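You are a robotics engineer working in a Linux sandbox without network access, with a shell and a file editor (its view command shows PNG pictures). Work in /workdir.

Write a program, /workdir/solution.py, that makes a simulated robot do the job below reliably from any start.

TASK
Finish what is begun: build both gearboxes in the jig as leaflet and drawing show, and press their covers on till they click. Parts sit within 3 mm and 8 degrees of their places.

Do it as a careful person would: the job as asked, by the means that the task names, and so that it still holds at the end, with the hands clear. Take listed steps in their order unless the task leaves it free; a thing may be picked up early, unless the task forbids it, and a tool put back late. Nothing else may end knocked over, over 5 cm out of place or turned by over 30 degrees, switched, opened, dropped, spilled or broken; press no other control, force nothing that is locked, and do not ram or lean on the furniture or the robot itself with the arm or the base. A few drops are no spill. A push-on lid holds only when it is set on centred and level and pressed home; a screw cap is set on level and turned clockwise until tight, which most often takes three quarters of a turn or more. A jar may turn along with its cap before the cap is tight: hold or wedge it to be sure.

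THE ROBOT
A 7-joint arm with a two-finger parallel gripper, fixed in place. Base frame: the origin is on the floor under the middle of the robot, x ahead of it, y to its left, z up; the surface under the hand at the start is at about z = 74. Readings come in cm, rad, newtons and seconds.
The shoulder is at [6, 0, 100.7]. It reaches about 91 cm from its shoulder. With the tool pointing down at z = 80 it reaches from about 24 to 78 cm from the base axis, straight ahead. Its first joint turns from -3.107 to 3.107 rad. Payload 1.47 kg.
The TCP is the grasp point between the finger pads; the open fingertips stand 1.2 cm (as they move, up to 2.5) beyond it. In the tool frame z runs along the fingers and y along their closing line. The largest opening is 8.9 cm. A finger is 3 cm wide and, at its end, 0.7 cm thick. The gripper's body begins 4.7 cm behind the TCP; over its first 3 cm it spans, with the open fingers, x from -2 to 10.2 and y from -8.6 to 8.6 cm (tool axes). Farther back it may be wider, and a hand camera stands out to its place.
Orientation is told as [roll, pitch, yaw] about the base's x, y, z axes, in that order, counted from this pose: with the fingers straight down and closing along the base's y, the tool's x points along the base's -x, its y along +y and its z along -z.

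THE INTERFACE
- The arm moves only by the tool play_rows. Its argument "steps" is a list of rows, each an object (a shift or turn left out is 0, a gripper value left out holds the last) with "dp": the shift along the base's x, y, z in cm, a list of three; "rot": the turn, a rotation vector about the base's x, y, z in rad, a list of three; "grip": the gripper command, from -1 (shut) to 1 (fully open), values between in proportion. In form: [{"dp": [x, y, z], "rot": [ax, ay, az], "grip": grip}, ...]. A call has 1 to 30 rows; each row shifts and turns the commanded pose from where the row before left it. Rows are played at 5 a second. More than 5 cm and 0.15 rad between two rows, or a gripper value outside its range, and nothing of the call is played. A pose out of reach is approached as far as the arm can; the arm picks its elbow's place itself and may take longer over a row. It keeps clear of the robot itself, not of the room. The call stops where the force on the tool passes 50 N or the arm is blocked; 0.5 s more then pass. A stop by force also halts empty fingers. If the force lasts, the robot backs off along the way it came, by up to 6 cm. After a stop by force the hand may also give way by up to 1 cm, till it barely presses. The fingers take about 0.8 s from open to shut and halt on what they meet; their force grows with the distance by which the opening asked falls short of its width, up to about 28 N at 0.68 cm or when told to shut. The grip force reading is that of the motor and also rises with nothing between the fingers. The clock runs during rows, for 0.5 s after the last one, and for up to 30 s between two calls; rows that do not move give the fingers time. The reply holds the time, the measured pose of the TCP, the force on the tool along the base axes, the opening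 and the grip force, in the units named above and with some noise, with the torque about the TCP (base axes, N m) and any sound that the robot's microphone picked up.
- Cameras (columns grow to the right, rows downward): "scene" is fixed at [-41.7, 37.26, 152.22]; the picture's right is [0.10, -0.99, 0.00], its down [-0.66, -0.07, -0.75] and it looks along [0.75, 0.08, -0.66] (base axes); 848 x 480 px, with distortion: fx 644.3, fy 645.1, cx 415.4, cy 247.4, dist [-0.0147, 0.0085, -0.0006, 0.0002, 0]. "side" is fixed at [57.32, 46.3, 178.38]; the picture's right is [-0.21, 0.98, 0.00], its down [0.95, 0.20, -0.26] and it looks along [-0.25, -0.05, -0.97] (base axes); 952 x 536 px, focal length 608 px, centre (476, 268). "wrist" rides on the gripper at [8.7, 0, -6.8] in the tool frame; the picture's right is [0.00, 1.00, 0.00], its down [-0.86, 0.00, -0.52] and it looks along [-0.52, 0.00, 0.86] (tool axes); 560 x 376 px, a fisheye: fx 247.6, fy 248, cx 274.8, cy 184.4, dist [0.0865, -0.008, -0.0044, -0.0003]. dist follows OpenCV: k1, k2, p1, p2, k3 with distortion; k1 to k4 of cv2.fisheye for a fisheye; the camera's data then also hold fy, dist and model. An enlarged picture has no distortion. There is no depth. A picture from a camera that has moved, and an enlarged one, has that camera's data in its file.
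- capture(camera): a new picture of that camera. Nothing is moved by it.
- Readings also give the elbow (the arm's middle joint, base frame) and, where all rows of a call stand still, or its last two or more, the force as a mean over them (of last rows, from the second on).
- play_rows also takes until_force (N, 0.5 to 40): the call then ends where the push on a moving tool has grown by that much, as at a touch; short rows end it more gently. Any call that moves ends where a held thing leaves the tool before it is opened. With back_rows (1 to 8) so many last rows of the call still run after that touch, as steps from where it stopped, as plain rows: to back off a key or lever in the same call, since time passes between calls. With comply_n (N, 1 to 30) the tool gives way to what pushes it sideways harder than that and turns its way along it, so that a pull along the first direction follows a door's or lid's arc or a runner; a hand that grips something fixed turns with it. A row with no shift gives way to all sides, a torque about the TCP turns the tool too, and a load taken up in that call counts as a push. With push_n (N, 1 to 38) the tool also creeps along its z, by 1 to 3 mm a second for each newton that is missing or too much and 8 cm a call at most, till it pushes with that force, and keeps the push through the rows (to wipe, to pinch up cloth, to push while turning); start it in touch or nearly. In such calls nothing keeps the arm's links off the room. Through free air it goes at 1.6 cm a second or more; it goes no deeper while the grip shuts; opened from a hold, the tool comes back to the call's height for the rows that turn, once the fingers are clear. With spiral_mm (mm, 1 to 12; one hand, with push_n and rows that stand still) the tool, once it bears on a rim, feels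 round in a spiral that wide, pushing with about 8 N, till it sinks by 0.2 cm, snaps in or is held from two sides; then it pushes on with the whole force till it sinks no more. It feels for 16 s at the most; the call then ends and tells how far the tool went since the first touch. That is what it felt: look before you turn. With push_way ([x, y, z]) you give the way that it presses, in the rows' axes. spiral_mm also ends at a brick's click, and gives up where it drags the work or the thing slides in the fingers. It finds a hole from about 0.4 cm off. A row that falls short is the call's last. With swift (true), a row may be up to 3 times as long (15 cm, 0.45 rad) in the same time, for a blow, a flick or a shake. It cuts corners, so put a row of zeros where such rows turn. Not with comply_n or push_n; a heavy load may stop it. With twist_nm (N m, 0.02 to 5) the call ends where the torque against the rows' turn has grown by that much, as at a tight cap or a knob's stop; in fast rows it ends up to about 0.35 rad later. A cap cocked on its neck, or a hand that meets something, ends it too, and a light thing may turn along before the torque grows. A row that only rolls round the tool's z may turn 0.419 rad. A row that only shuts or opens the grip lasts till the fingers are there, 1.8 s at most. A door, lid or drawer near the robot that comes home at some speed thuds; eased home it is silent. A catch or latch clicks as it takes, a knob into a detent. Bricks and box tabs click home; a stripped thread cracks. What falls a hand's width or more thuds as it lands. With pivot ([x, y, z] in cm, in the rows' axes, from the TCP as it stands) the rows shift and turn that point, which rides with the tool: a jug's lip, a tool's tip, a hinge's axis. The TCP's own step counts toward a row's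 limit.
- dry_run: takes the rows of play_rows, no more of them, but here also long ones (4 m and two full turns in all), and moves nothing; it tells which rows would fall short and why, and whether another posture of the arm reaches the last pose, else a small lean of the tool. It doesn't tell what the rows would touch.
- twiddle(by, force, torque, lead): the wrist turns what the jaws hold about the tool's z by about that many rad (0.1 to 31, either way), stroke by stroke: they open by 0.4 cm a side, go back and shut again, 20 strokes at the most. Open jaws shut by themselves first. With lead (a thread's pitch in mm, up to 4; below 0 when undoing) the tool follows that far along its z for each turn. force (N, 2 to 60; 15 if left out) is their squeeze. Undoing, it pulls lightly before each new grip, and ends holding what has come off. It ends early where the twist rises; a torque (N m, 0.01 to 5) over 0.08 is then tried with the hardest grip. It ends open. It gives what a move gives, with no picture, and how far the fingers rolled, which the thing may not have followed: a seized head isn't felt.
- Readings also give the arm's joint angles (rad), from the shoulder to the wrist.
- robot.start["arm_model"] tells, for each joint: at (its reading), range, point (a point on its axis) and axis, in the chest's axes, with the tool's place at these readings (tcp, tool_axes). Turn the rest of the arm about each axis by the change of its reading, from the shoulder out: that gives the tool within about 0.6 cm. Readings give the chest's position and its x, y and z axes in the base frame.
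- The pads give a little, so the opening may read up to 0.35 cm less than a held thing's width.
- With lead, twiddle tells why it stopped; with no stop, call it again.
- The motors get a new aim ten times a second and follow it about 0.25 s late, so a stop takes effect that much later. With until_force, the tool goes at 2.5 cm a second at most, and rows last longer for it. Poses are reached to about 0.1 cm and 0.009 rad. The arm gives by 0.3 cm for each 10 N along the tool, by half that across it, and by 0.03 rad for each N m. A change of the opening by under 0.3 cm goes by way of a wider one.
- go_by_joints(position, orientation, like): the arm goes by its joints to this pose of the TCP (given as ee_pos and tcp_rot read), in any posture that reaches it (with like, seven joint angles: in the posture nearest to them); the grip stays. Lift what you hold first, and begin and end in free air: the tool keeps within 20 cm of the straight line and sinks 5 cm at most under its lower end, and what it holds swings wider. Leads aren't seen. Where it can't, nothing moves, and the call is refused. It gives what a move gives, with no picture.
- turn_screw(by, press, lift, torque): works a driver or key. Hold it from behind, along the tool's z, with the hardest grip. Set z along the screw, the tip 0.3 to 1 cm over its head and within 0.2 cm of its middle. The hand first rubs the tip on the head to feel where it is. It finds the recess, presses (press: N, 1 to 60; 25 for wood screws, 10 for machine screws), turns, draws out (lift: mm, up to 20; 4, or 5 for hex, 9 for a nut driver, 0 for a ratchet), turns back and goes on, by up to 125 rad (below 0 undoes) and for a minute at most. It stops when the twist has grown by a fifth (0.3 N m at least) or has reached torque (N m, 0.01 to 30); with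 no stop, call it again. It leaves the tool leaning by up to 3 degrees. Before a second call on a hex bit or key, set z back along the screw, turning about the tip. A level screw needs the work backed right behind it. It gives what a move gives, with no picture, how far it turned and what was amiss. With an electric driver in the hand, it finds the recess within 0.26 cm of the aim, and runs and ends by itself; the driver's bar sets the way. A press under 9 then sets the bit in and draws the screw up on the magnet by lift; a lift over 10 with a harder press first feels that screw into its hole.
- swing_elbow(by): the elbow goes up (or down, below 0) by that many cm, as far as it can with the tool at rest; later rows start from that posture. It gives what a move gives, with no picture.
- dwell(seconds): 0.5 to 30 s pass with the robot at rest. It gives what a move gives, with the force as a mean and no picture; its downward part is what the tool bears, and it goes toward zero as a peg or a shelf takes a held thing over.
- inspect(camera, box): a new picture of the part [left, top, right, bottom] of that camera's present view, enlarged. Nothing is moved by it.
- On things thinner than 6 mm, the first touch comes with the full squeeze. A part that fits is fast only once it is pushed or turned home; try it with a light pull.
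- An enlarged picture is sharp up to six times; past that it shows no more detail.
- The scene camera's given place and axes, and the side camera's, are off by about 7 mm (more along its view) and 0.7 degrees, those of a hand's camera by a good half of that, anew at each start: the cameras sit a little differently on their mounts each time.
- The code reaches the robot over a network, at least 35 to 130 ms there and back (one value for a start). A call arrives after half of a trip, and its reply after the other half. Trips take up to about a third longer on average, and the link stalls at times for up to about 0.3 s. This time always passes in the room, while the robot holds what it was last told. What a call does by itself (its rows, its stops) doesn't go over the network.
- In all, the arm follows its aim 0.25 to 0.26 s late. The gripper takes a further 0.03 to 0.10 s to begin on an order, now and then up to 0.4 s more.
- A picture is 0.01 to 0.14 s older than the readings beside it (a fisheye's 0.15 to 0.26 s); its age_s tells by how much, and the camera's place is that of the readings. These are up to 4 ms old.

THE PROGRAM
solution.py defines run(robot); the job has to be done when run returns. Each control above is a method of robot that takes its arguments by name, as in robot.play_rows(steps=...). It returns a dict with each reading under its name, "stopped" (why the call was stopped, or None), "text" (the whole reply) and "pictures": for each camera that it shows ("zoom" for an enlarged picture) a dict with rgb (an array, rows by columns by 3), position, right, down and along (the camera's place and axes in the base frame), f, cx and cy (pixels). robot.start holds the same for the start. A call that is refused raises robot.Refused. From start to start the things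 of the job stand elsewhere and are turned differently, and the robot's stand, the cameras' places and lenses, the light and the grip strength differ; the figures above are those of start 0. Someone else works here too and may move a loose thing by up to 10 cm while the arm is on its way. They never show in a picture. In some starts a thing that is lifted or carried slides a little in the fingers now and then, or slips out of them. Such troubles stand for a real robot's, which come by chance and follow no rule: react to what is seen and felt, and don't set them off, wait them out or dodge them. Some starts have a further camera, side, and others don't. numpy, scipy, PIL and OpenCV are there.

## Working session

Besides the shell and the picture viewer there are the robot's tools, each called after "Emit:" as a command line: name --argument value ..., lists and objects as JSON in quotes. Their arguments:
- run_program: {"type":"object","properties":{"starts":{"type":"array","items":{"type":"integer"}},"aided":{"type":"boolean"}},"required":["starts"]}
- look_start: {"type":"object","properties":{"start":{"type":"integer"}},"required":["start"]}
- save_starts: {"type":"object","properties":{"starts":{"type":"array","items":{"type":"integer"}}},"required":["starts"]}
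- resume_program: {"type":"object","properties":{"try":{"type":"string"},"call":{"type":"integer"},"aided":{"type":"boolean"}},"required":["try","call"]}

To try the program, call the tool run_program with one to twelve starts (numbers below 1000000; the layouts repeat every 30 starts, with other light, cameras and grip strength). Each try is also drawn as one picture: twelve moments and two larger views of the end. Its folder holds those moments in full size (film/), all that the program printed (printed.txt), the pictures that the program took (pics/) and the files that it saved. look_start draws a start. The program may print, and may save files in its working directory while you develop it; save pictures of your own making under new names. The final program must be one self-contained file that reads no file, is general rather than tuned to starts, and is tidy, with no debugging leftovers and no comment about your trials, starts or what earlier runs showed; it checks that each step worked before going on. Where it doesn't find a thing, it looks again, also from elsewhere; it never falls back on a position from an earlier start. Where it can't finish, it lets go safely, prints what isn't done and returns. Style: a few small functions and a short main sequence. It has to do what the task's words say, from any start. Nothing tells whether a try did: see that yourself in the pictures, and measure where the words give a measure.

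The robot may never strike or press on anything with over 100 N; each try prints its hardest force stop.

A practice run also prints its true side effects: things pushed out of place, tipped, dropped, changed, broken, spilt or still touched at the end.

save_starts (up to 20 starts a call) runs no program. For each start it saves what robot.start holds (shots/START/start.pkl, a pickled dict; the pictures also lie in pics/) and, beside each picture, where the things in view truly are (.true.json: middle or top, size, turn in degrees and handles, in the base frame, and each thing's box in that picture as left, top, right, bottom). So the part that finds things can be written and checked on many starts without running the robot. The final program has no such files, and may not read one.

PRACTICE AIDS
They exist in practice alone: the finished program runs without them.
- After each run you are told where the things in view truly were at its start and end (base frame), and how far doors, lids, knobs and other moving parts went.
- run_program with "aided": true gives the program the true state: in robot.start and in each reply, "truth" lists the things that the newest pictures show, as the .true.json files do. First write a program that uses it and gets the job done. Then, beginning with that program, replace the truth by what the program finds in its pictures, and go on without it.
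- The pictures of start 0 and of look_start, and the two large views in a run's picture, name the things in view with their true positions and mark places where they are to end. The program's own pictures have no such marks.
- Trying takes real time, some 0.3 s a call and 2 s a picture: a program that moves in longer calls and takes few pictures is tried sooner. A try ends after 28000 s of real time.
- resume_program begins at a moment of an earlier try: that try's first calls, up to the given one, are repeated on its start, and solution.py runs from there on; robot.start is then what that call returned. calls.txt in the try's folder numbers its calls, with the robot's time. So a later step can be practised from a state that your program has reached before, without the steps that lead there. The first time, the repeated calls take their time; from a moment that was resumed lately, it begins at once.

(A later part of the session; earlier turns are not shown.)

View /workdir/v/a.jpg

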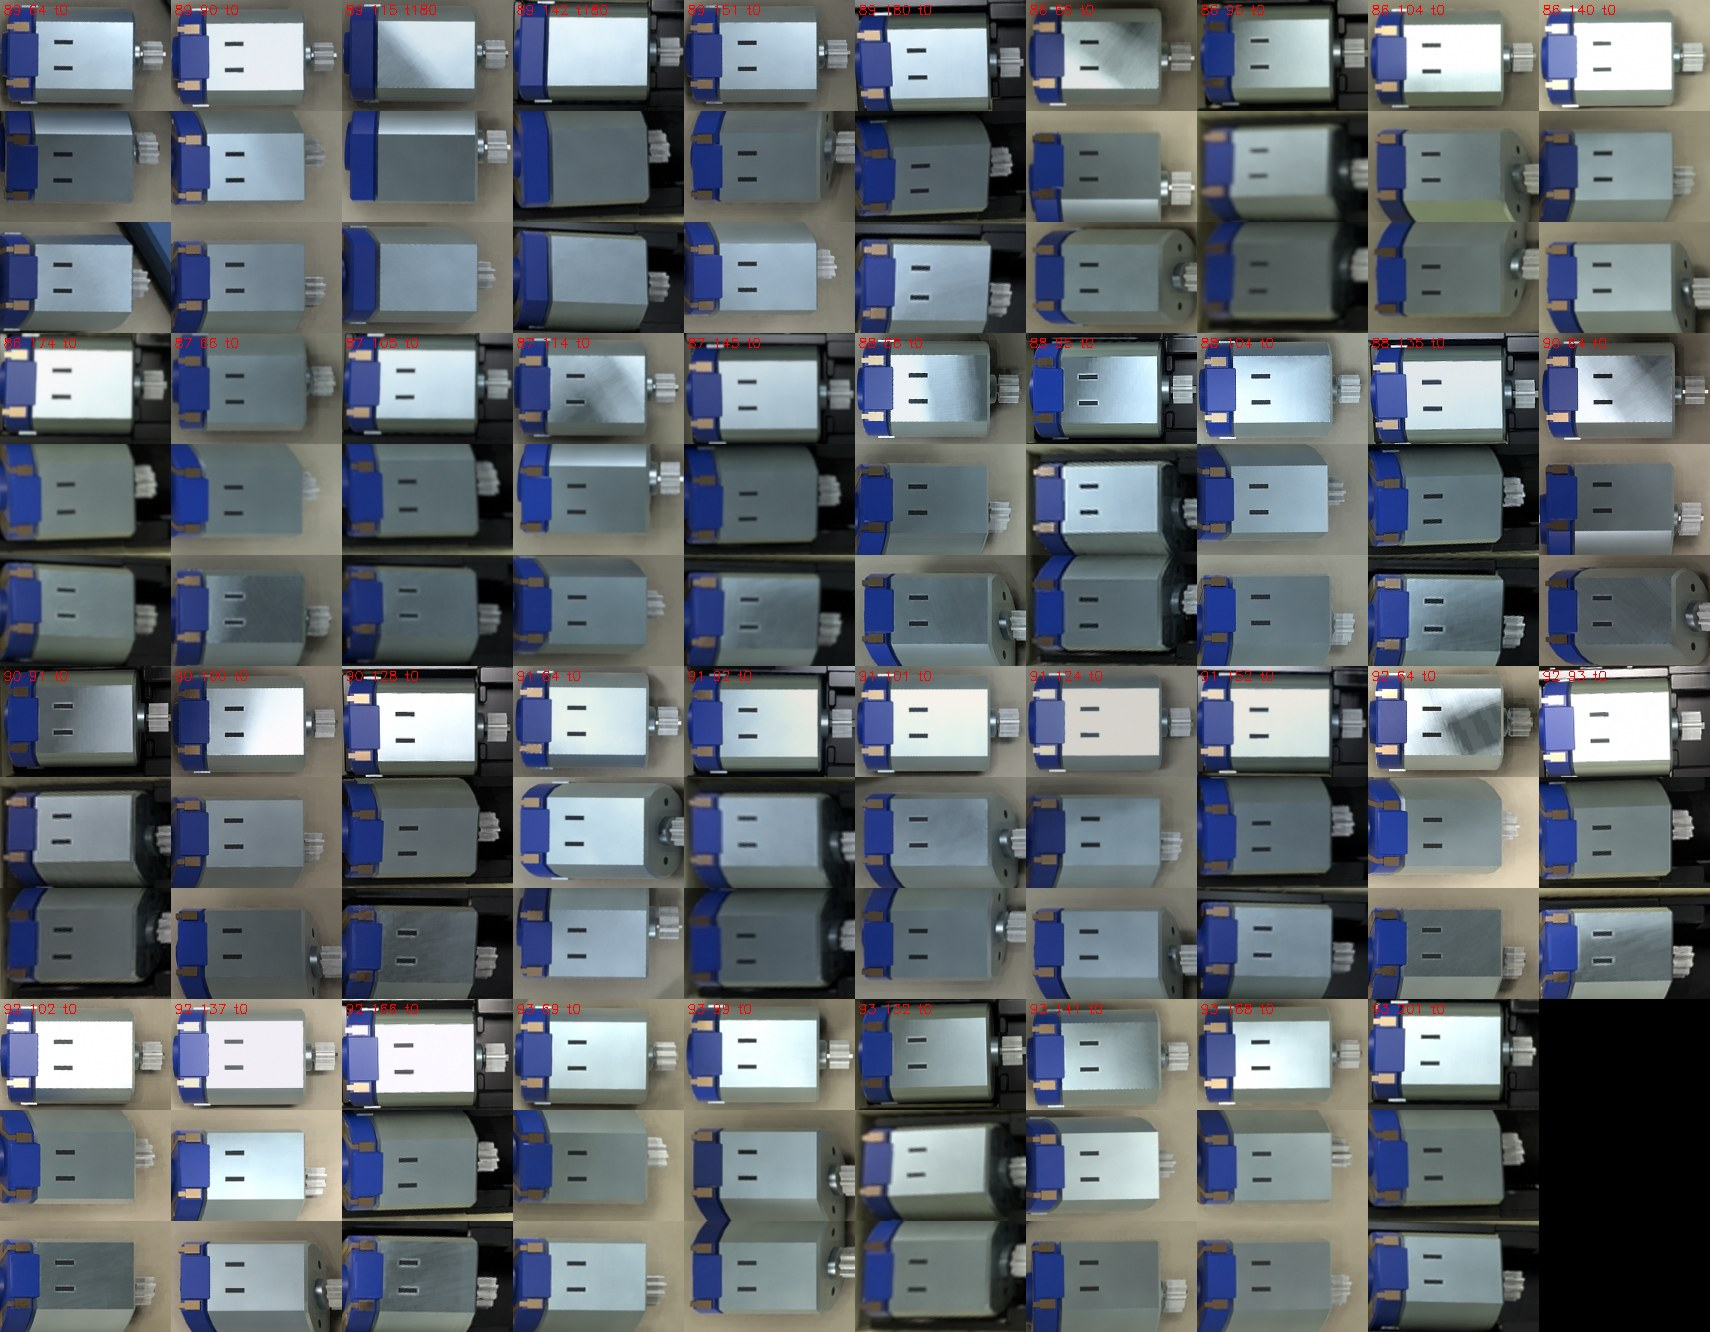

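```bash
cd /workdir && wc -l src/*.py && cmp solution.py dev/final_1345.py && echo same && cat src/10_base.py
```

```text
  282 src/10_base.py
  125 src/15_models.py
   84 src/20_calibrate.py
  152 src/30_fit.py
  279 src/40_bench.py
  151 src/50_plan.py
  261 src/60_job.py
 1334 total
same
"""Builds both slide gearboxes in the jig, in the leaflet's order, and presses their covers on.

Lengths are in cm, angles in rad. A fixture's frame has x along the gearbox (from the motor to the
rack), y away from the robot and z up. The hand's frame is the base frame while the tool points
down unturned: the camera is on its -x side and the fingers close along its y.
"""
import contextlib
import itertools
from dataclasses import dataclass

import cv2
import numpy as np
from scipy import ndimage
from scipy.optimize import least_squares, linear_sum_assignment, minimize
from scipy.spatial import ConvexHull
from scipy.spatial.transform import Rotation

UP = np.array([0.0, 0.0, 1.0])
SHOULDER = np.array([6.0, 0.0, 100.7])
TABLE_Z = 74.0
FULL_OPENING, FINGER_WIDTH = 8.9, 3.0
CRUISE_Z = 80.5
ATTEMPTS = 16


class Trouble(Exception):
    """A step can't be finished."""


# ---------------------------------------------------------------- poses and pictures

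class Pose:
    """A rigid placement: origin p and axes R."""

    def __init__(self, p=(0, 0, 0), R=np.eye(3)):
        self.p, self.R = np.array(p, float), R

    @staticmethod
    def of(x=0.0, y=0.0, z=0.0, roll=0.0, pitch=0.0, yaw=0.0):
        return Pose((x, y, z), Rotation.from_euler("xyz", (roll, pitch, yaw)).as_matrix())

    def __call__(self, points):
        return np.asarray(points, float) @ self.R.T + self.p

    def __matmul__(self, other):
        return Pose(self(other.p), self.R @ other.R)

    def inverse(self):
        return Pose(-self.p @ self.R, self.R.T)

    def shifted(self, by):
        return Pose(self.p + by, self.R)

    def at_height(self, z):
        return Pose((*self.p[:2], z), self.R)

    def nudged(self, by):
        """Shifted by by[:3] and turned about its origin by by[3:], both in base axes."""
        return Pose(self.p + by[:3], Rotation.from_rotvec(by[3:]).as_matrix() @ self.R)

    def minus(self, other):
        """The nudge that leads from other to this pose."""
        return np.r_[self.p - other.p, Rotation.from_matrix(self.R @ other.R.T).as_rotvec()]

    def backed(self, by):
        """Shifted along its own z."""
        return self.shifted(by * self.R[:, 2])

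    @property
    def yaw(self):
        return np.arctan2(self.R[1, 0] - self.R[0, 1], self.R[0, 0] + self.R[1, 1])


class View:
    """A picture with its camera; fix corrects the camera's given place on its mount."""

    def __init__(self, picture, fix=Pose()):
        self.picture, self.rgb = picture, picture["rgb"]
        axes = np.array([picture[k] for k in ("right", "down", "along")]).T
        self.camera = Pose(picture["position"], Rotation.from_matrix(axes).as_matrix()) @ fix
        self.focal = np.array([picture["f"], picture.get("fy", picture["f"])])
        self.centre = np.array([picture["cx"], picture["cy"]])

    def project(self, points):
        q = (points - self.camera.p) @ self.camera.R
        if self.picture.get("model") != "fisheye":
            return self.centre + self.focal * q[..., :2] / np.maximum(q[..., 2:], 1e-3)
        radius = np.hypot(q[..., :1], q[..., 1:2]) + 1e-9
        angle = np.arctan2(radius, q[..., 2:])
        angle = angle * np.polyval([*self.picture["dist"][::-1], 1], np.minimum(angle, 1.4) ** 2)
        return self.centre + self.focal * q[..., :2] * angle / radius

    def middle(self, z):
        """The point at this height that an enlarged picture shows in its middle."""
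        ray = self.camera.R @ np.r_[(np.divide(self.rgb.shape[1::-1], 2) - self.centre) / self.focal, 1]
        return self.camera.p + ray * (z - self.camera.p[2]) / ray[2]

    def sample(self, points):
        """The picture's colours at a grid of points; zero outside the picture."""
        return cv2.remap(np.float32(self.rgb), np.float32(self.project(points)), None, cv2.INTER_LINEAR)


class Sheet:
    """A grid of points on the x-y plane of a frame, to draw pictures to scale on."""

    def __init__(self, frame, size, step):
        self.frame, self.step = frame, step
        x, y = (np.arange(-round(s / 2 / step), round(s / 2 / step) + 1) * step for s in size)
        self.corner = np.array([x[0], y[0]])
        self.points = frame(np.dstack([*np.meshgrid(x, y), np.zeros((len(y), len(x)))]))

    def pose(self, cell, turn=0.0):
        return self.frame @ Pose.of(*(self.corner + np.array(cell) * self.step), yaw=turn)

    def cells(self, points):
        return ((points - self.frame.p) @ self.frame.R[:, :2] - self.corner) / self.step

    def index(self, points):
        """The rows and columns of the cells under the points."""
        cells = np.clip(self.cells(points).round().astype(int), 0, np.subtract(self.points.shape[1::-1], 1))
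        return cells[..., 1], cells[..., 0]


def blueness(rgb):
    return np.log((rgb[..., 2] + 4) / (rgb[..., 0] + 4))


def outlines(mask):
    return cv2.findContours(mask.astype(np.uint8), cv2.RETR_EXTERNAL, cv2.CHAIN_APPROX_NONE)[0]


def long_box(outline):
    """Middle, length, width and direction of the smallest rectangle round an outline."""
    middle, (length, width), turn = cv2.minAreaRect(outline)
    if length < width:
        length, width, turn = width, length, turn + 90
    return middle, length, width, np.radians(turn)


# ---------------------------------------------------------------- the hand

def tip_depth(opening):
    """How far the fingertips stand below the TCP at this opening."""
    return 5.5 * np.sqrt(1 - (opening / 11 - 0.148) ** 2) - 3.0


def wrapped(angle):
    return (angle + np.pi) % (2 * np.pi) - np.pi


def bearing(pose):
    return np.arctan2(pose.p[1], pose.p[0] - SHOULDER[0])


def wrist_yaw(pose):
    """The pose's yaw, counted within the one full turn that the last joint has there."""
    return bearing(pose) - (bearing(pose) - pose.yaw) % (2 * np.pi)


def in_reach(pose):
    """Whether the arm is long enough for the pose, and the last joint is well off its ends."""
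    wrist = pose.backed(24.7).p - SHOULDER
    return (np.linalg.norm(wrist) < 71 and np.hypot(*wrist[:2]) > 22
            and abs(bearing(pose) - wrist_yaw(pose) - np.pi) < 2.6)


def leaning(point, angle):
    """A frame at the point whose z leans toward the robot, so that a hand in it reaches farther."""
    way = np.cross(point - SHOULDER, UP)
    return Pose(point).nudged(np.r_[0, 0, 0, angle * way / np.linalg.norm(way)])


class Hand:
    """Moves the hand and takes its pictures."""

    def __init__(self, robot):
        self.robot, self.reading = robot, robot.start
        self.opening, self.sounds = FULL_OPENING, []
        self.lens, self.fix = robot.start["pictures"]["wrist"], Pose()
        self.mount = self.pose.inverse() @ View(self.lens).camera
        self.take_stock()

    @property
    def pose(self):
        return Pose.of(*self.reading["ee_pos"], *self.reading["tcp_rot"])

    @property
    def width(self):
        return self.reading["grip_width"]

    def heard_click(self, since):
        """Whether there was a click among the sounds from this one on."""
        return any("snap" in sound or "click" in sound for sound in self.sounds[since:])

    def take_stock(self):
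        """Takes the present pose as the one that the next row starts from."""
        joints, self.aim = self.reading["joint angles"], self.pose
        rough = bearing(self.aim) - np.pi - joints[6]
        self.yaw = rough + wrapped(self.aim.yaw - rough)

    def row(self, nudge=np.zeros(6)):
        grip = float(np.clip(2 * self.opening / FULL_OPENING - 1, -1, 1))
        return {"dp": nudge[:3].tolist(), "rot": nudge[3:].tolist(), "grip": grip}

    def play(self, rows, **options):
        """Plays rows; tells whether all of them ran."""
        for first in range(0, len(rows), 30):
            self.reading = self.robot.play_rows(steps=rows[first:first + 30], **options)
            self.sounds += [line for line in self.reading["text"].splitlines() if line.startswith("heard")]
            if self.reading["stopped"] or "out of reach" in self.reading["text"]:
                self.take_stock()
                return False
        return True

    def rows_to(self, goal, step):
        """Rows along the straight line to goal, turning the way that the last joint allows."""
        start, first_yaw, last_yaw = self.aim, self.yaw, wrist_yaw(goal)
        leans = [Rotation.from_matrix(p.R @ Pose.of(yaw=-p.yaw).R).as_rotvec() for p in (start, goal)]
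        turn = abs(last_yaw - first_yaw) + np.linalg.norm(leans[1] - leans[0])
        count = int(max(np.linalg.norm(goal.p - start.p) / step, turn / 0.14) - 1e-3) + 1
        rows = []
        for t in np.arange(1, count + 1) / count:
            self.yaw = first_yaw + t * (last_yaw - first_yaw)
            upright = Pose.of(*(start.p + t * (goal.p - start.p)), yaw=self.yaw)
            pose = upright.nudged(np.r_[0, 0, 0, leans[0] + t * (leans[1] - leans[0])])
            rows.append(self.row(pose.minus(self.aim)))
            self.aim = pose
        return rows

    def go(self, *poses, step=4.5, **options):
        """Goes through the poses with a short rest at each; tells whether nothing stopped it."""
        rows = []
        for pose in poses:
            rows += self.rows_to(pose, step) + [self.row()]
        return self.play(rows, **options)

    def feel_to(self, goal, force, step=0.4):
        """Goes slowly to goal, stopping at a touch; tells whether it got that far down."""
        return self.go(goal, step=step, until_force=force) or (self.pose.p - goal.p) @ goal.R[:, 2] < 0.12

    def settle(self, goal, tolerance, force=5):
        """Feels its way to just above goal, and comes down on it till it is met within the tolerance (hand axes)."""
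        if not self.feel_to(goal.backed(0.3), force):
            return False
        for count in range(30):
            self.aim = self.aim.nudged(self.pose.minus(self.aim) / (count + 2))
            if not self.play(self.rows_to(goal.backed(0.2), 1) + self.rows_to(goal, 1) + [self.row()] * 2):
                return False
            miss = (self.pose.p - goal.p) @ goal.R
            if (np.abs(miss) < np.multiply(tolerance, 1 + count / 20)).all() or miss[2] > 0.25:
                break
        return miss[2] < 0.25

    def open_to(self, opening, rows=3):
        self.opening = opening
        self.play([self.row()] * rows)

    def unwind(self):
        """Brings the elbow back over the line from shoulder to hand."""
        pose = self.aim
        joints = [bearing(pose), 0, 0, 2, 0, 1, bearing(pose) - wrist_yaw(pose) - np.pi]
        angles = Rotation.from_matrix(pose.R).as_euler("xyz").tolist()
        with contextlib.suppress(self.robot.Refused):
            self.reading = self.robot.go_by_joints(position=pose.p.tolist(), orientation=angles, like=joints)
        self.take_stock()

    def look(self):
        self.reading = self.robot.dwell(seconds=1)
        return View(self.robot.capture(camera="wrist")["pictures"]["wrist"], self.fix)

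    def zoom(self, points, rest=True):
        """An enlarged picture of the part of the hand camera's view that holds these points."""
        if rest:
            self.reading = self.robot.dwell(seconds=1)
        lens = View(self.lens)
        lens.camera = self.pose @ self.mount @ self.fix
        pixels = np.clip(lens.project(points), 0, lens.rgb.shape[1::-1])
        low, high = pixels.min(0), pixels.max(0)
        half = max(45, (high - low).max() / 2 + 4)
        box = np.r_[(low + high) / 2 - half, (low + high) / 2 + half]
        box = np.clip(box, 0, lens.rgb.shape[1::-1] * 2).astype(int).tolist()
        return View(self.robot.inspect(camera="wrist", box=box)["pictures"]["zoom"], self.fix)
```

```bash
cd /workdir && cat src/15_models.py src/40_bench.py
```

```text
# ---------------------------------------------------------------- the things

def box(x, y, z):
    """The corners of a box, from its spans."""
    return np.array(list(itertools.product(x, y, z)), float)


def drum(diameter, span, axis=1, flats=9.0):
    """The corners of a cylinder round the x or y axis, perhaps cut flat above and below."""
    angles = np.linspace(0, 2 * np.pi, 16, endpoint=False)
    ring = diameter / 2 * np.c_[np.cos(angles), np.sin(angles)]
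    ring[:, 1] = np.clip(ring[:, 1], -flats / 2, flats / 2)
    return np.vstack([np.insert(ring, axis, end, axis=1) for end in span])


def axle(*hub):
    return [("steel", drum(0.18, (-1.1, hub[0]))), ("steel", drum(0.18, (hub[1], 1.1)))]


def filled(corners, step):
    """Points all through a convex piece."""
    spans = [np.linspace(low, high, int((high - low) / step) + 2) for low, high in zip(corners.min(0), corners.max(0))]
    grid, faces = box(*spans), ConvexHull(corners).equations
    return np.vstack([corners, grid[(grid @ faces[:, :3].T + faces[:, 3]).max(1) < 1e-6]])


class Shape:
    """Convex pieces, each given by its colour and corners; the first is the most telling."""

    def __init__(self, *pieces):
        self.colours, self.pieces = zip(*pieces)
        self.corners = np.vstack(self.pieces)
        self.splits = np.cumsum([len(piece) for piece in self.pieces])[:-1]
        self.middles = np.array([piece.mean(0) for piece in self.pieces])
        self.radius = np.linalg.norm(self.corners, axis=1).max()
        self.cloud = np.vstack([filled(piece, 0.06) for piece in self.pieces])


@dataclass(eq=False)
class Kind:
    """A sort of part. Its frame is that of its seat, which is given in the housing's frame."""
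    name: str
    shape: Shape
    seat: tuple
    tips: tuple = (0, 0, -0.55)    # where the fingertips hold it on the way to its seat
    width: float = 2.2             # how wide it is there
    rolls: tuple = range(-60, 61, 20)    # how it may come to lie, in degrees about its x
    pitches: tuple = (0,)                # and about its y
    on_axle: bool = True

    @property
    def round(self):
        return self.on_axle and len(self.pitches) == 1


@dataclass(eq=False)
class Part:
    kind: Kind
    pose: Pose
    lost: bool = False     # it may be anywhere; its pose is where it was last known to be
    askew: bool = False    # it is about where its pose says, but may lie anyhow


MOTOR = Kind("motor", Shape(
    ("blue", drum(2, (-1.5, -1), 0, 1.54)), ("blue", drum(0.9, (-1.68, -1.5), 0)),
    ("grey", drum(2, (-1, 1), 0, 1.54)), ("white", drum(0.55, (1.18, 1.62), 0))),
    (-3.88, 0, 1.85), (-0.3, 0, -0.25), 1.94, (0, 60, 90, -60), (0, -90), False)
CROWN = Kind("crown wheel", Shape(
    ("green", drum(1.4, (0.34, 0.6))), ("green", drum(0.5, (-0.6, 0.34))), *axle(-0.6, 0.6)),
    (-1.73, 0, 1.8), (0, 0.03, -0.55))
PAWL = Kind("stop pawl", Shape(
    ("white", box((-1.25, 1.15), (-0.5, -0.22), (-0.55, -0.25))), ("white", drum(0.52, (-0.5, 0.15))),
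    ("white", drum(0.4, (0.15, 0.58))), *axle(-0.5, 0.58)), (0.23, 0, 1.8),
    rolls=range(-50, 51, 25), pitches=(0, 30, 90, 120, 160, 200, 240, 270, 330))
STEP = Kind("step wheel", Shape(
    ("white", drum(1.3, (-0.1, 0.12))), ("white", drum(0.52, (0.12, 0.52))), *axle(-0.1, 0.52)), (-0.76, 0, 1.8))
CAM = Kind("cam wheel", Shape(
    ("yellow", drum(1.42, (0.2, 0.48))), ("yellow", drum(0.5, (-0.08, 0.2))), *axle(-0.08, 0.48)),
    (1.25, 0, 1.8), (0, 0.03, -0.55))
RACK = Kind("rack", Shape(
    ("slate", box((-2.3, 1.9), (-0.075, 0.595), (-0.3, 0.15))), ("white", box((1.9, 2.3), (-0.05, 0.57), (-0.3, 0.15))),
    ("slate", box((1.15, 1.85), (-0.6, -0.075), (-0.3, 0.3)))),
    (4.35, 0, 1.4), (-0.6, 0.26, -0.17), 0.67, (0, 90, 180, 270), (0,), False)
COVER = Kind("cover", Shape(
    ("dark", box((-5.7, 2.08), (-1.3, 1.3), (-0.5, 0.5))), ("dark", box((2.08, 5.7), (-1, 1), (-0.5, 0.5)))),
    (0, 0, 2.5), (-0.5, 0, -0.15), 2.6, (0, 90), (0,), False)
LEAFLET_ORDER = (MOTOR, CROWN, PAWL, STEP, CAM, RACK, COVER)

HOUSING = Shape(*[("housing", box(*spans)) for spans in (
    ((-5.58, 2.08), (-1.3, 1.3), (1.97, 2)), ((2.08, 5.7), (-1, 1), (1.07, 1.1)),
    ((-5.7, -5.58), (-1.3, -1.05), (1.97, 2)), ((-5.7, -5.58), (1.05, 1.3), (1.97, 2)),
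    ((2.08, 5.7), (0.78, 1), (1.1, 2)), ((2.08, 4.6), (-1, -0.78), (1.1, 2)))])
NOTCH = 0.31
SLOT_X, SLOT_WIDTH = 6.12, 1.56    # the gap in the jig's end wall that the rack lies in
JIG_TOP = 2.0
POCKETS = (Pose.of(0, 2.2), Pose.of(0, -2.2))
POCKET_PLAY = 0.5                  # how far a housing can slide along its pocket
JIG = Shape(*[("black", box((-5.8, 5.8), y, (1.9, JIG_TOP))) for y in ((0.85, 3.55), (-3.55, -0.85))],
            *[("table", box((-5.8, 5.8), y, (1.9, JIG_TOP))) for y in ((3.55, 4.3), (-0.85, 0.85), (-4.3, -3.55))],
            *[("table", box(x, (-4.3, 4.3), (1.9, JIG_TOP))) for x in ((5.8, 6.5), (-6.5, -5.8))],
            *[("dark", box(x, (-1.15, 1.15), (0, 0.3))) for x in ((6.5, 8.7), (-8.7, -6.5))])
RACK_ASTRAY = (Shape(("table", box((1.5, 1.85), (0, 0.5), (0, 0.15)))),    # no rack where its end belongs
               Shape(("slate", box((2.9, 3.4), (0, 0.5), (-0.1, 0.05)))))  # a rack beyond that

TRAY_SIZE = (18.8, 11.0)
TRAY_TOP = 0.6
TRAY_SCREWS = box((-8.8, 8.8), (-4.9, 4.9), (0.7,))
FORKS = [Pose(spot) for spot in box((-6.6, -2.2, 2.2, 6.6), (-2.4, 2.6), (1.6,))]
TRAY = Shape(("tray", box((-9.4, 9.4), (-5.5, 5.5), (0, TRAY_TOP))),
             *[("tray", fork(box((-0.38, 0.38), y, (-1, 0.25))))
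               for fork in FORKS for y in ((0.72, 0.9), (-0.9, -0.72))])

# Ranges of yellowness, greenness and brightness (logarithms, with the table's colour as the gauge).
COLOURS = {"table": ((0.13, 0.5), (-0.16, 0.04), (-2.0, 0.9)), "housing": ((-9, 0.22), (-9, 9), (-9, 9)),
           "white": ((-0.3, 0.13), (-0.1, 0.12), (-0.7, 9)), "steel": ((-0.35, 0.15), (-0.1, 0.15), (-1.1, 9)),
           "grey": ((-0.35, 0.14), (-0.1, 0.2), (-1.5, 9)), "dark": ((-0.35, 0.14), (-9, 9), (-9, 9)),
           "slate": ((-0.35, 0.12), (0.01, 0.22), (-1.6, 9)),
           "green": ((0.45, 9), (0.06, 9), (-1.6, 9)), "yellow": ((0.6, 9), (-0.3, 0.03), (-0.95, 9)),
           "blue": ((-9, -0.95), (-9, 9), (-9, 9)), "tray": ((-9, -0.35), (-9, 9), (-9, 9)),
           "black": ((-0.5, 0.3), (-9, 9), (-9, -1.1))}
COLOUR_BLUR = np.array([0.05, 0.04, 0.25], np.float32)
TABLE_TINT = np.array([1.1, 1.03, 0.92], np.float32)
TONE_AXES = np.array([[0.5, -1, 1 / 3], [1, 1, 1 / 3], [-1.5, 0, 1 / 3]], np.float32)


# ---------------------------------------------------------------- what is where on the bench

BOARD_SLOPE = 1 / np.tan(np.radians(19))
CORRIDOR_Y = -5.0
CAMERA = np.array([-8.7, 0, 6.8])
SWEEPS = ((range(-9, 60, 21), -7), (range(-19, 70, 17), 0), (range(-14, 70, 19), -13))


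def hand_points(opening, shut):
    """Points of the hand's underside, with all that the fingers sweep in shutting; the origin is at the tips."""
    pad = opening / 2
    side = np.vstack([box(np.linspace(-1.6, 1.6, 13), np.linspace(shut / 2, pad + 0.8, 8), (0, 0.3, 0.8, 1.5, 3)),
                      box((-0.9, 0, 0.9), (pad + 1.1, pad + 1.4), (0.85, 2.5, 4)), box((-0.6, 0.6), (pad + 4.2,), (7,)),
                      box((-3, 0, 3), (0, 5.1), (7.2, 10, 14)), box((-10.7, -7, 5.7), (0, 1.4), (8, 12.6)),
                      box((-6, 0, 6), (0, 6), (18, 24, 30))])
    return np.vstack([side, side * (1, -1, 1)])


def tilt(kind, pose):
    """How far the part is from lying as it does in its seat."""
    return abs(np.arcsin(pose.R[2, 1])) if kind.round else np.arccos(np.clip(pose.R[2, 2], -1, 1))


def tidied(kind, pose):
    """Of the poses in which the part looks the same, the most upright."""
    if kind.round:
        return Pose.of(*pose.p, roll=np.arcsin(pose.R[2, 1]), yaw=np.arctan2(-pose.R[0, 1], pose.R[1, 1]))
    return pose @ Pose.of(roll=np.pi) if kind in (MOTOR, COVER) and pose.R[2, 2] < 0 else pose


def resting_poses(kind, pose):
    """The ways in which the part can rest on the table or the tray, where the pose is and pointing as it does."""
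    ways = [Pose.of(roll=roll, yaw=np.arctan2(pose.R[1, 0], pose.R[0, 0])) for roll in np.radians(kind.rolls)]
    return [way.shifted(np.r_[pose.p[:2], floor - way(kind.shape.corners)[:, 2].min()])
            for way in ways for floor in (TABLE_Z, TABLE_Z + TRAY_TOP)]


class Bench:
    """Knows where things lie and how high they stand, and brings the hand there."""

    def __init__(self, hand):
        self.hand, self.tray = hand, calibrate(hand)
        self.plan = Sheet(self.tray @ Pose.of(20, -2), (130, 60), 0.1)
        self.forks = [self.tray @ fork for fork in FORKS]
        self.jig, self.parts = None, []
        views = []
        for xs, y in SWEEPS:
            views += self.sweep(xs, y)
            self.map_table(views)
            sights = self.read_from_afar(views)
            self.jig = spot(sights, JIG, [Pose.of(yaw=yaw) for yaw in np.radians(range(-90, 90, 15))], TABLE_Z)
            if self.jig:
                break
        else:
            raise Trouble("the jig wasn't found")
        self.housings, self.slots = map(list, zip(*[self.find_housing(self.jig @ pocket) for pocket in POCKETS]))
        self.list_parts(sights)

    def list_parts(self, sights):
        """Notes roughly where the parts lie: the wheels and pawls in the forks, the rest on the table."""
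        wheels = [kind for kind in 2 * LEAFLET_ORDER if kind.on_axle]
        ways = [[max((fork, fork @ FLIP), key=lambda pose: match(sights, kind.shape, pose)) for fork in self.forks]
                for kind in wheels]
        scores = [[likeness(sights, kind.shape, pose) for pose in poses] for kind, poses in zip(wheels, ways)]
        self.parts = [Part(wheels[n], ways[n][fork]) for n, fork in zip(*linear_sum_assignment(scores, maximize=True))]
        for shape, pose in self.others(None) + [(HOUSING, housing) for housing in self.housings]:
            account_for(sights, shape, pose)
        for kind in (COVER, COVER, MOTOR, MOTOR, RACK, RACK):
            pose = spot(sights, kind.shape, turns(), TABLE_Z - kind.shape.corners[:, 2].min())
            if pose:
                account_for(sights, kind.shape, pose)
            self.parts.append(Part(kind, pose or self.jig, lost=pose is None))

    def part(self, kind, n):
        return [part for part in self.parts if part.kind is kind][n]

    def seat(self, kind, n):
        """Where such a part belongs in housing n; the rack's knob also has to pass the jig's slot."""
        aside = self.housings[n].inverse()(self.slots[n])[1] * (kind is RACK)
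        return self.housings[n] @ Pose(kind.seat) @ Pose.of(y=min(aside, 0.6 * aside))

    def others(self, part):
        """The shapes and poses of the jig and of the other parts whose places are known."""
        things = [(other.kind.shape, other.pose) for other in self.parts if other is not part and not other.lost]
        return things + [(JIG, self.jig)]

    # -- room and ways

    def map_table(self, views):
        """Notes the table's colour and outline, and the boards that lean at its back."""
        strip = Sheet(self.tray @ Pose.of(0, -11), (20, 8), 0.2)
        colours = np.vstack([view.sample(strip.points).reshape(-1, 3) for view in views])
        self.table_colour = np.median(colours[colours.any(1)], 0)
        wood = paper = False
        for view in views:
            sight = Sight(view, self.plan, self.table_colour)
            wood, paper = wood | (sight["table"] > 0), paper | (sight["white"] > 0)
        wood = ndimage.binary_opening(wood, np.ones((5, 60)))
        table = cv2.fillConvexPoly(np.zeros(wood.shape, np.uint8), cv2.convexHull(max(outlines(wood), key=len)), 1)
        paper = ndimage.binary_opening(paper, iterations=2) & (self.tray.inverse()(self.plan.points)[..., 1] > 0)
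        labels, _ = ndimage.label(paper)
        paper &= np.bincount(labels.ravel())[labels] * self.plan.step ** 2 > 15
        depth = np.cumsum(ndimage.binary_opening(np.maximum.accumulate(paper), np.ones((1, 25))), 0)
        self.ground = np.float32(TABLE_Z + depth * self.plan.step * BOARD_SLOPE)
        self.on_table = (table > 0) & ~ndimage.binary_dilation(depth, iterations=2)

    def relief(self, part):
        """The height of the highest other thing over each cell of the plan."""
        heights = self.ground.copy()
        points = np.vstack([pose(shape.cloud) for shape, pose in [(TRAY, self.tray), *self.others(part)]])
        np.maximum.at(heights, self.plan.index(points), points[:, 2])
        return heights

    def headroom(self, points, heights):
        return (points[:, 2] - heights[self.plan.index(points)]).min()

    def travel(self, goal, height=CRUISE_Z):
        """Goes over everything to above goal; it turns, and passes the boards, only well in front of them."""
        hand = self.hand
        ends = [pose.at_height(max(height, pose.p[2])) for pose in (hand.aim, goal)]
        depths = [self.tray.inverse()(pose.p)[1] for pose in ends]
        if abs(wrist_yaw(goal) - hand.yaw) > 0.3 or max(depths) > 3.5 and np.linalg.norm(ends[0].p - ends[1].p) > 10:
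            ends[1:1] = [pose.shifted(min(0, CORRIDOR_Y - y) * self.tray.R[:, 1]) for pose, y in zip(ends, depths)]
        return hand.go(*ends)

    def travel_empty(self, goal):
        """The same for an empty hand, whose arm is first put in a good posture."""
        hand = self.hand
        if abs(hand.reading["joint angles"][2]) > 0.7:
            self.travel(self.tray @ Pose.of(np.clip(self.tray.inverse()(hand.aim.p)[0], 0, 35), -10, 16))
            hand.unwind()
        return self.travel(goal)

    def viewpoints(self, target, height, angles):
        """Hand poses that show the target at these angles (ahead, aside) from under the camera."""
        body = hand_points(self.hand.opening + 1, 0) - 3 * UP
        eyes = [height * np.r_[-np.tan(np.radians(pair)), 1] for pair in angles]
        for lean, rise, turn in itertools.product((0, 0.2, 0.4, 0.6), (1, 1.3), sorted(range(-6, 6), key=abs)):
            frame = leaning(target, lean) @ Pose.of(yaw=self.hand.yaw + turn * np.pi / 6)
            poses = [frame @ Pose(rise * eye - CAMERA) for eye in eyes]
            if all(in_reach(pose) and self.headroom(pose(body), self.ground) > 2.5 for pose in poses):
                return poses
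        return []

    # -- looking

    def sweep(self, xs, y):
        """Pictures of the table from high up, two at each of these places along it."""
        views = []
        for x in xs:
            poses = [leaning(self.tray((x, y, 0)), lean) @ Pose.of(z=20, yaw=self.tray.yaw) for lean in (0, 0.15, 0.3)]
            for pose in [pose for pose in poses if in_reach(pose)][:1]:
                self.travel_empty(pose)
                views.append(self.hand.zoom(pose(box((-14, 10), (-22, 2), (-20,)))))
                views.append(self.hand.zoom(pose(box((-14, 10), (-2, 22), (-20,))), rest=False))
        return views

    def read(self, view, sheet, things=()):
        """The view as a sight in which the boards, the floor and these things are accounted for."""
        sight = Sight(view, sheet, self.table_colour)
        rays = sheet.points - sight.eye
        sight.free &= self.on_table[self.plan.index(sight.eye + rays * (TABLE_Z - sight.eye[2]) / rays[..., 2:])]
        for shape, pose in things:
            sight.account_for(shape, pose)
        return sight

    def read_from_afar(self, views, things=()):
        return [self.read(view, Sheet(Pose(view.middle(TABLE_Z + 1), self.tray.R), (34, 34), 0.1), things)
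                for view in views]

    def close_up(self, target, sheet, height, angles=((3, 0), (24, 21), (24, -21))):
        """Enlarged pictures of the sheet, from round the target."""
        views = []
        for pose in self.viewpoints(target, height, angles):
            if views:
                self.hand.go(pose)
            else:
                self.travel_empty(pose)
            views.append(self.hand.zoom(sheet.points[::20, ::20].reshape(-1, 3)))
        return views

    def fit_housing(self, views, guesses):
        """The housing's pose, if the views show it clearly."""
        sheet = Sheet(guesses[0].shifted(JIG_TOP * UP), (14, 5), 0.03)
        sights = [self.read(view, sheet, [(part.kind.shape, part.pose) for part in self.parts
                                          if part.kind is RACK and not part.lost]) for view in views]
        pose = best_fit(sights, HOUSING, guesses, FLAT)
        return by_edges(views, pose) if likeness(sights, HOUSING, pose) > 0.3 else None

    def find_housing(self, pocket):
        """The pose of the housing in this pocket, and the middle of the jig's slot at its end."""
        sheet = Sheet(pocket.shifted(JIG_TOP * UP), (14, 5), 0.03)
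        for height in (15, 18):
            views = self.close_up(sheet.frame.p, sheet, height)
            pose = self.fit_housing(views, [pocket, pocket @ FLIP])
            if pose:
                across = Sheet(pose @ Pose.of(SLOT_X, 0, JIG_TOP, yaw=np.pi / 2), (3, 0.4), 0.01)
                y = shift_to_edges(views, [across], (-SLOT_WIDTH / 2, SLOT_WIDTH / 2), np.arange(-0.25, 0.25, 0.005))
                return pose, pose((SLOT_X, y, 0))
        raise Trouble("a housing wasn't found in the jig")

    def shows_rack_astray(self, n):
        """Whether, seen from above, the jig's slot at housing n is empty or the rack stands out beyond it."""
        seat = self.seat(RACK, n)
        sheet = Sheet(seat @ Pose.of(2.5), (5, 5), 0.03)
        sights = [self.read(view, sheet) for view in self.close_up(sheet.frame.p, sheet, 13, [(3, 0)])]
        return any(match(sights, shape, seat) > 110 for shape in RACK_ASTRAY)

    def measure(self, sights, part, guess, in_jig):
        """The part's pose in close sights: near the guess, unless another is clearly better; None if it isn't seen."""
        kind, shape, score = part.kind, part.kind.shape, 0
        least, faint = (0.2 if part.lost else 0.15, 0.05) if in_jig else (0.3, 0.3)    # seated parts hide each other
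        if not (part.lost or part.askew):
            near = tidied(kind, best_fit(sights, shape, [best_fit(sights, shape, [guess, guess @ FLIP], FLAT)], FREE))
            if tilt(kind, near) < 0.3 and abs(near.p[2] - guess.p[2]) < 0.45:
                score = likeness(sights, shape, near)
            if score > 1.4 * least:
                return near
        guesses = [sights[0].scan(shape, way)[1] for way in turns(kind.rolls, kind.pitches)]
        guesses = [pose.at_height(TABLE_Z + z) for pose in guesses for z in np.arange(0.5, 3.6, 0.5)]
        pose = tidied(kind, best_fit(sights, shape, guesses, FREE))
        floor = TABLE_Z + 1.1 * (np.abs(self.jig.inverse()(pose.p)[:2]) < (6, 4)).all()
        if likeness(sights, shape, pose) > max(least, score + 0.1 * in_jig) and pose.p[2] > floor + 0.05:
            return pose
        return near if score > faint else None

    def at_rest(self, sights, kind, pose):
        """The pose made exact, if the part lies in a fork or rests on the table or the tray."""
        if kind.on_axle:
            for fork in (fork @ flip for fork in self.forks for flip in (Pose(), FLIP)):
                miss = (fork.inverse() @ pose).minus(Pose())
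                if (np.abs(miss) < (0.15, 0.7, 0.17, 0.15, 0.1, 0.1)).all():
                    return fork @ Pose.of(y=miss[1])
            return pose
        guesses, share = resting_poses(kind, pose), 0.93
        if kind is MOTOR:    # its sides mirror what is near, so its height tells its roll better than its outline does
            guesses, share = [guess for guess in guesses if -0.14 < pose.p[2] - guess.p[2] < 0.09], 0.75
        rest = best_fit(sights, kind.shape, guesses, FLAT) if guesses else pose
        return rest if match(sights, kind.shape, rest) > share * match(sights, kind.shape, pose) else pose

    def examine(self, part, guess):
        """Looks closely where the part is guessed to be, and at a housing under it; tells whether it is there."""
        kind, reach = part.kind, part.kind.shape.radius + 1.7
        under = [n for n, housing in enumerate(self.housings)
                 if (np.abs(housing.inverse()(guess.p)[:2]) < (7, 2.2)).all()]
        sheet = Sheet(Pose(guess.p, self.tray.R), (2 * reach, 2 * reach), 0.03)
        target, shown = guess.p, sheet
        for housing in (self.housings[n] for n in under):
            target = housing(np.clip(housing.inverse()(guess.p), -2.5, 2.5))
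            shown = Sheet(housing.shifted(JIG_TOP * UP), (14, 7), 0.03)
        views = self.close_up(target, shown, 11 + 0.8 * reach)
        sights = [self.read(view, sheet, self.others(part)) for view in views]
        pose = self.measure(sights, part, guess, bool(under)) if views else None
        if pose is None:
            return False
        part.pose, part.lost = pose if under else self.at_rest(sights, kind, pose), False
        if kind is not COVER:
            for n in under:
                self.housings[n] = self.fit_housing(views, [self.housings[n]]) or self.housings[n]
        return True

    def find(self, part):
        """Finds the part: where it was last, else near there, else anywhere on the table."""
        if not part.lost and self.examine(part, part.pose):
            return
        part.lost, kind = True, part.kind
        x, y, _ = self.tray.inverse()(part.pose.p)
        for xs, y in (([x + 2], min(y, 0)), *SWEEPS):
            sights = self.read_from_afar(self.sweep(xs, y), [(TRAY, self.tray), *self.others(part)])
            for _ in range(3 if sights else 0):
                guess = spot(sights, kind.shape, turns(kind.rolls[::2], kind.pitches[::4], 30), TABLE_Z + 1)
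                if guess is None:
                    break
                if self.examine(part, guess):
                    return
                account_for(sights, kind.shape, guess)
        raise Trouble(f"a {kind.name} wasn't found")
```

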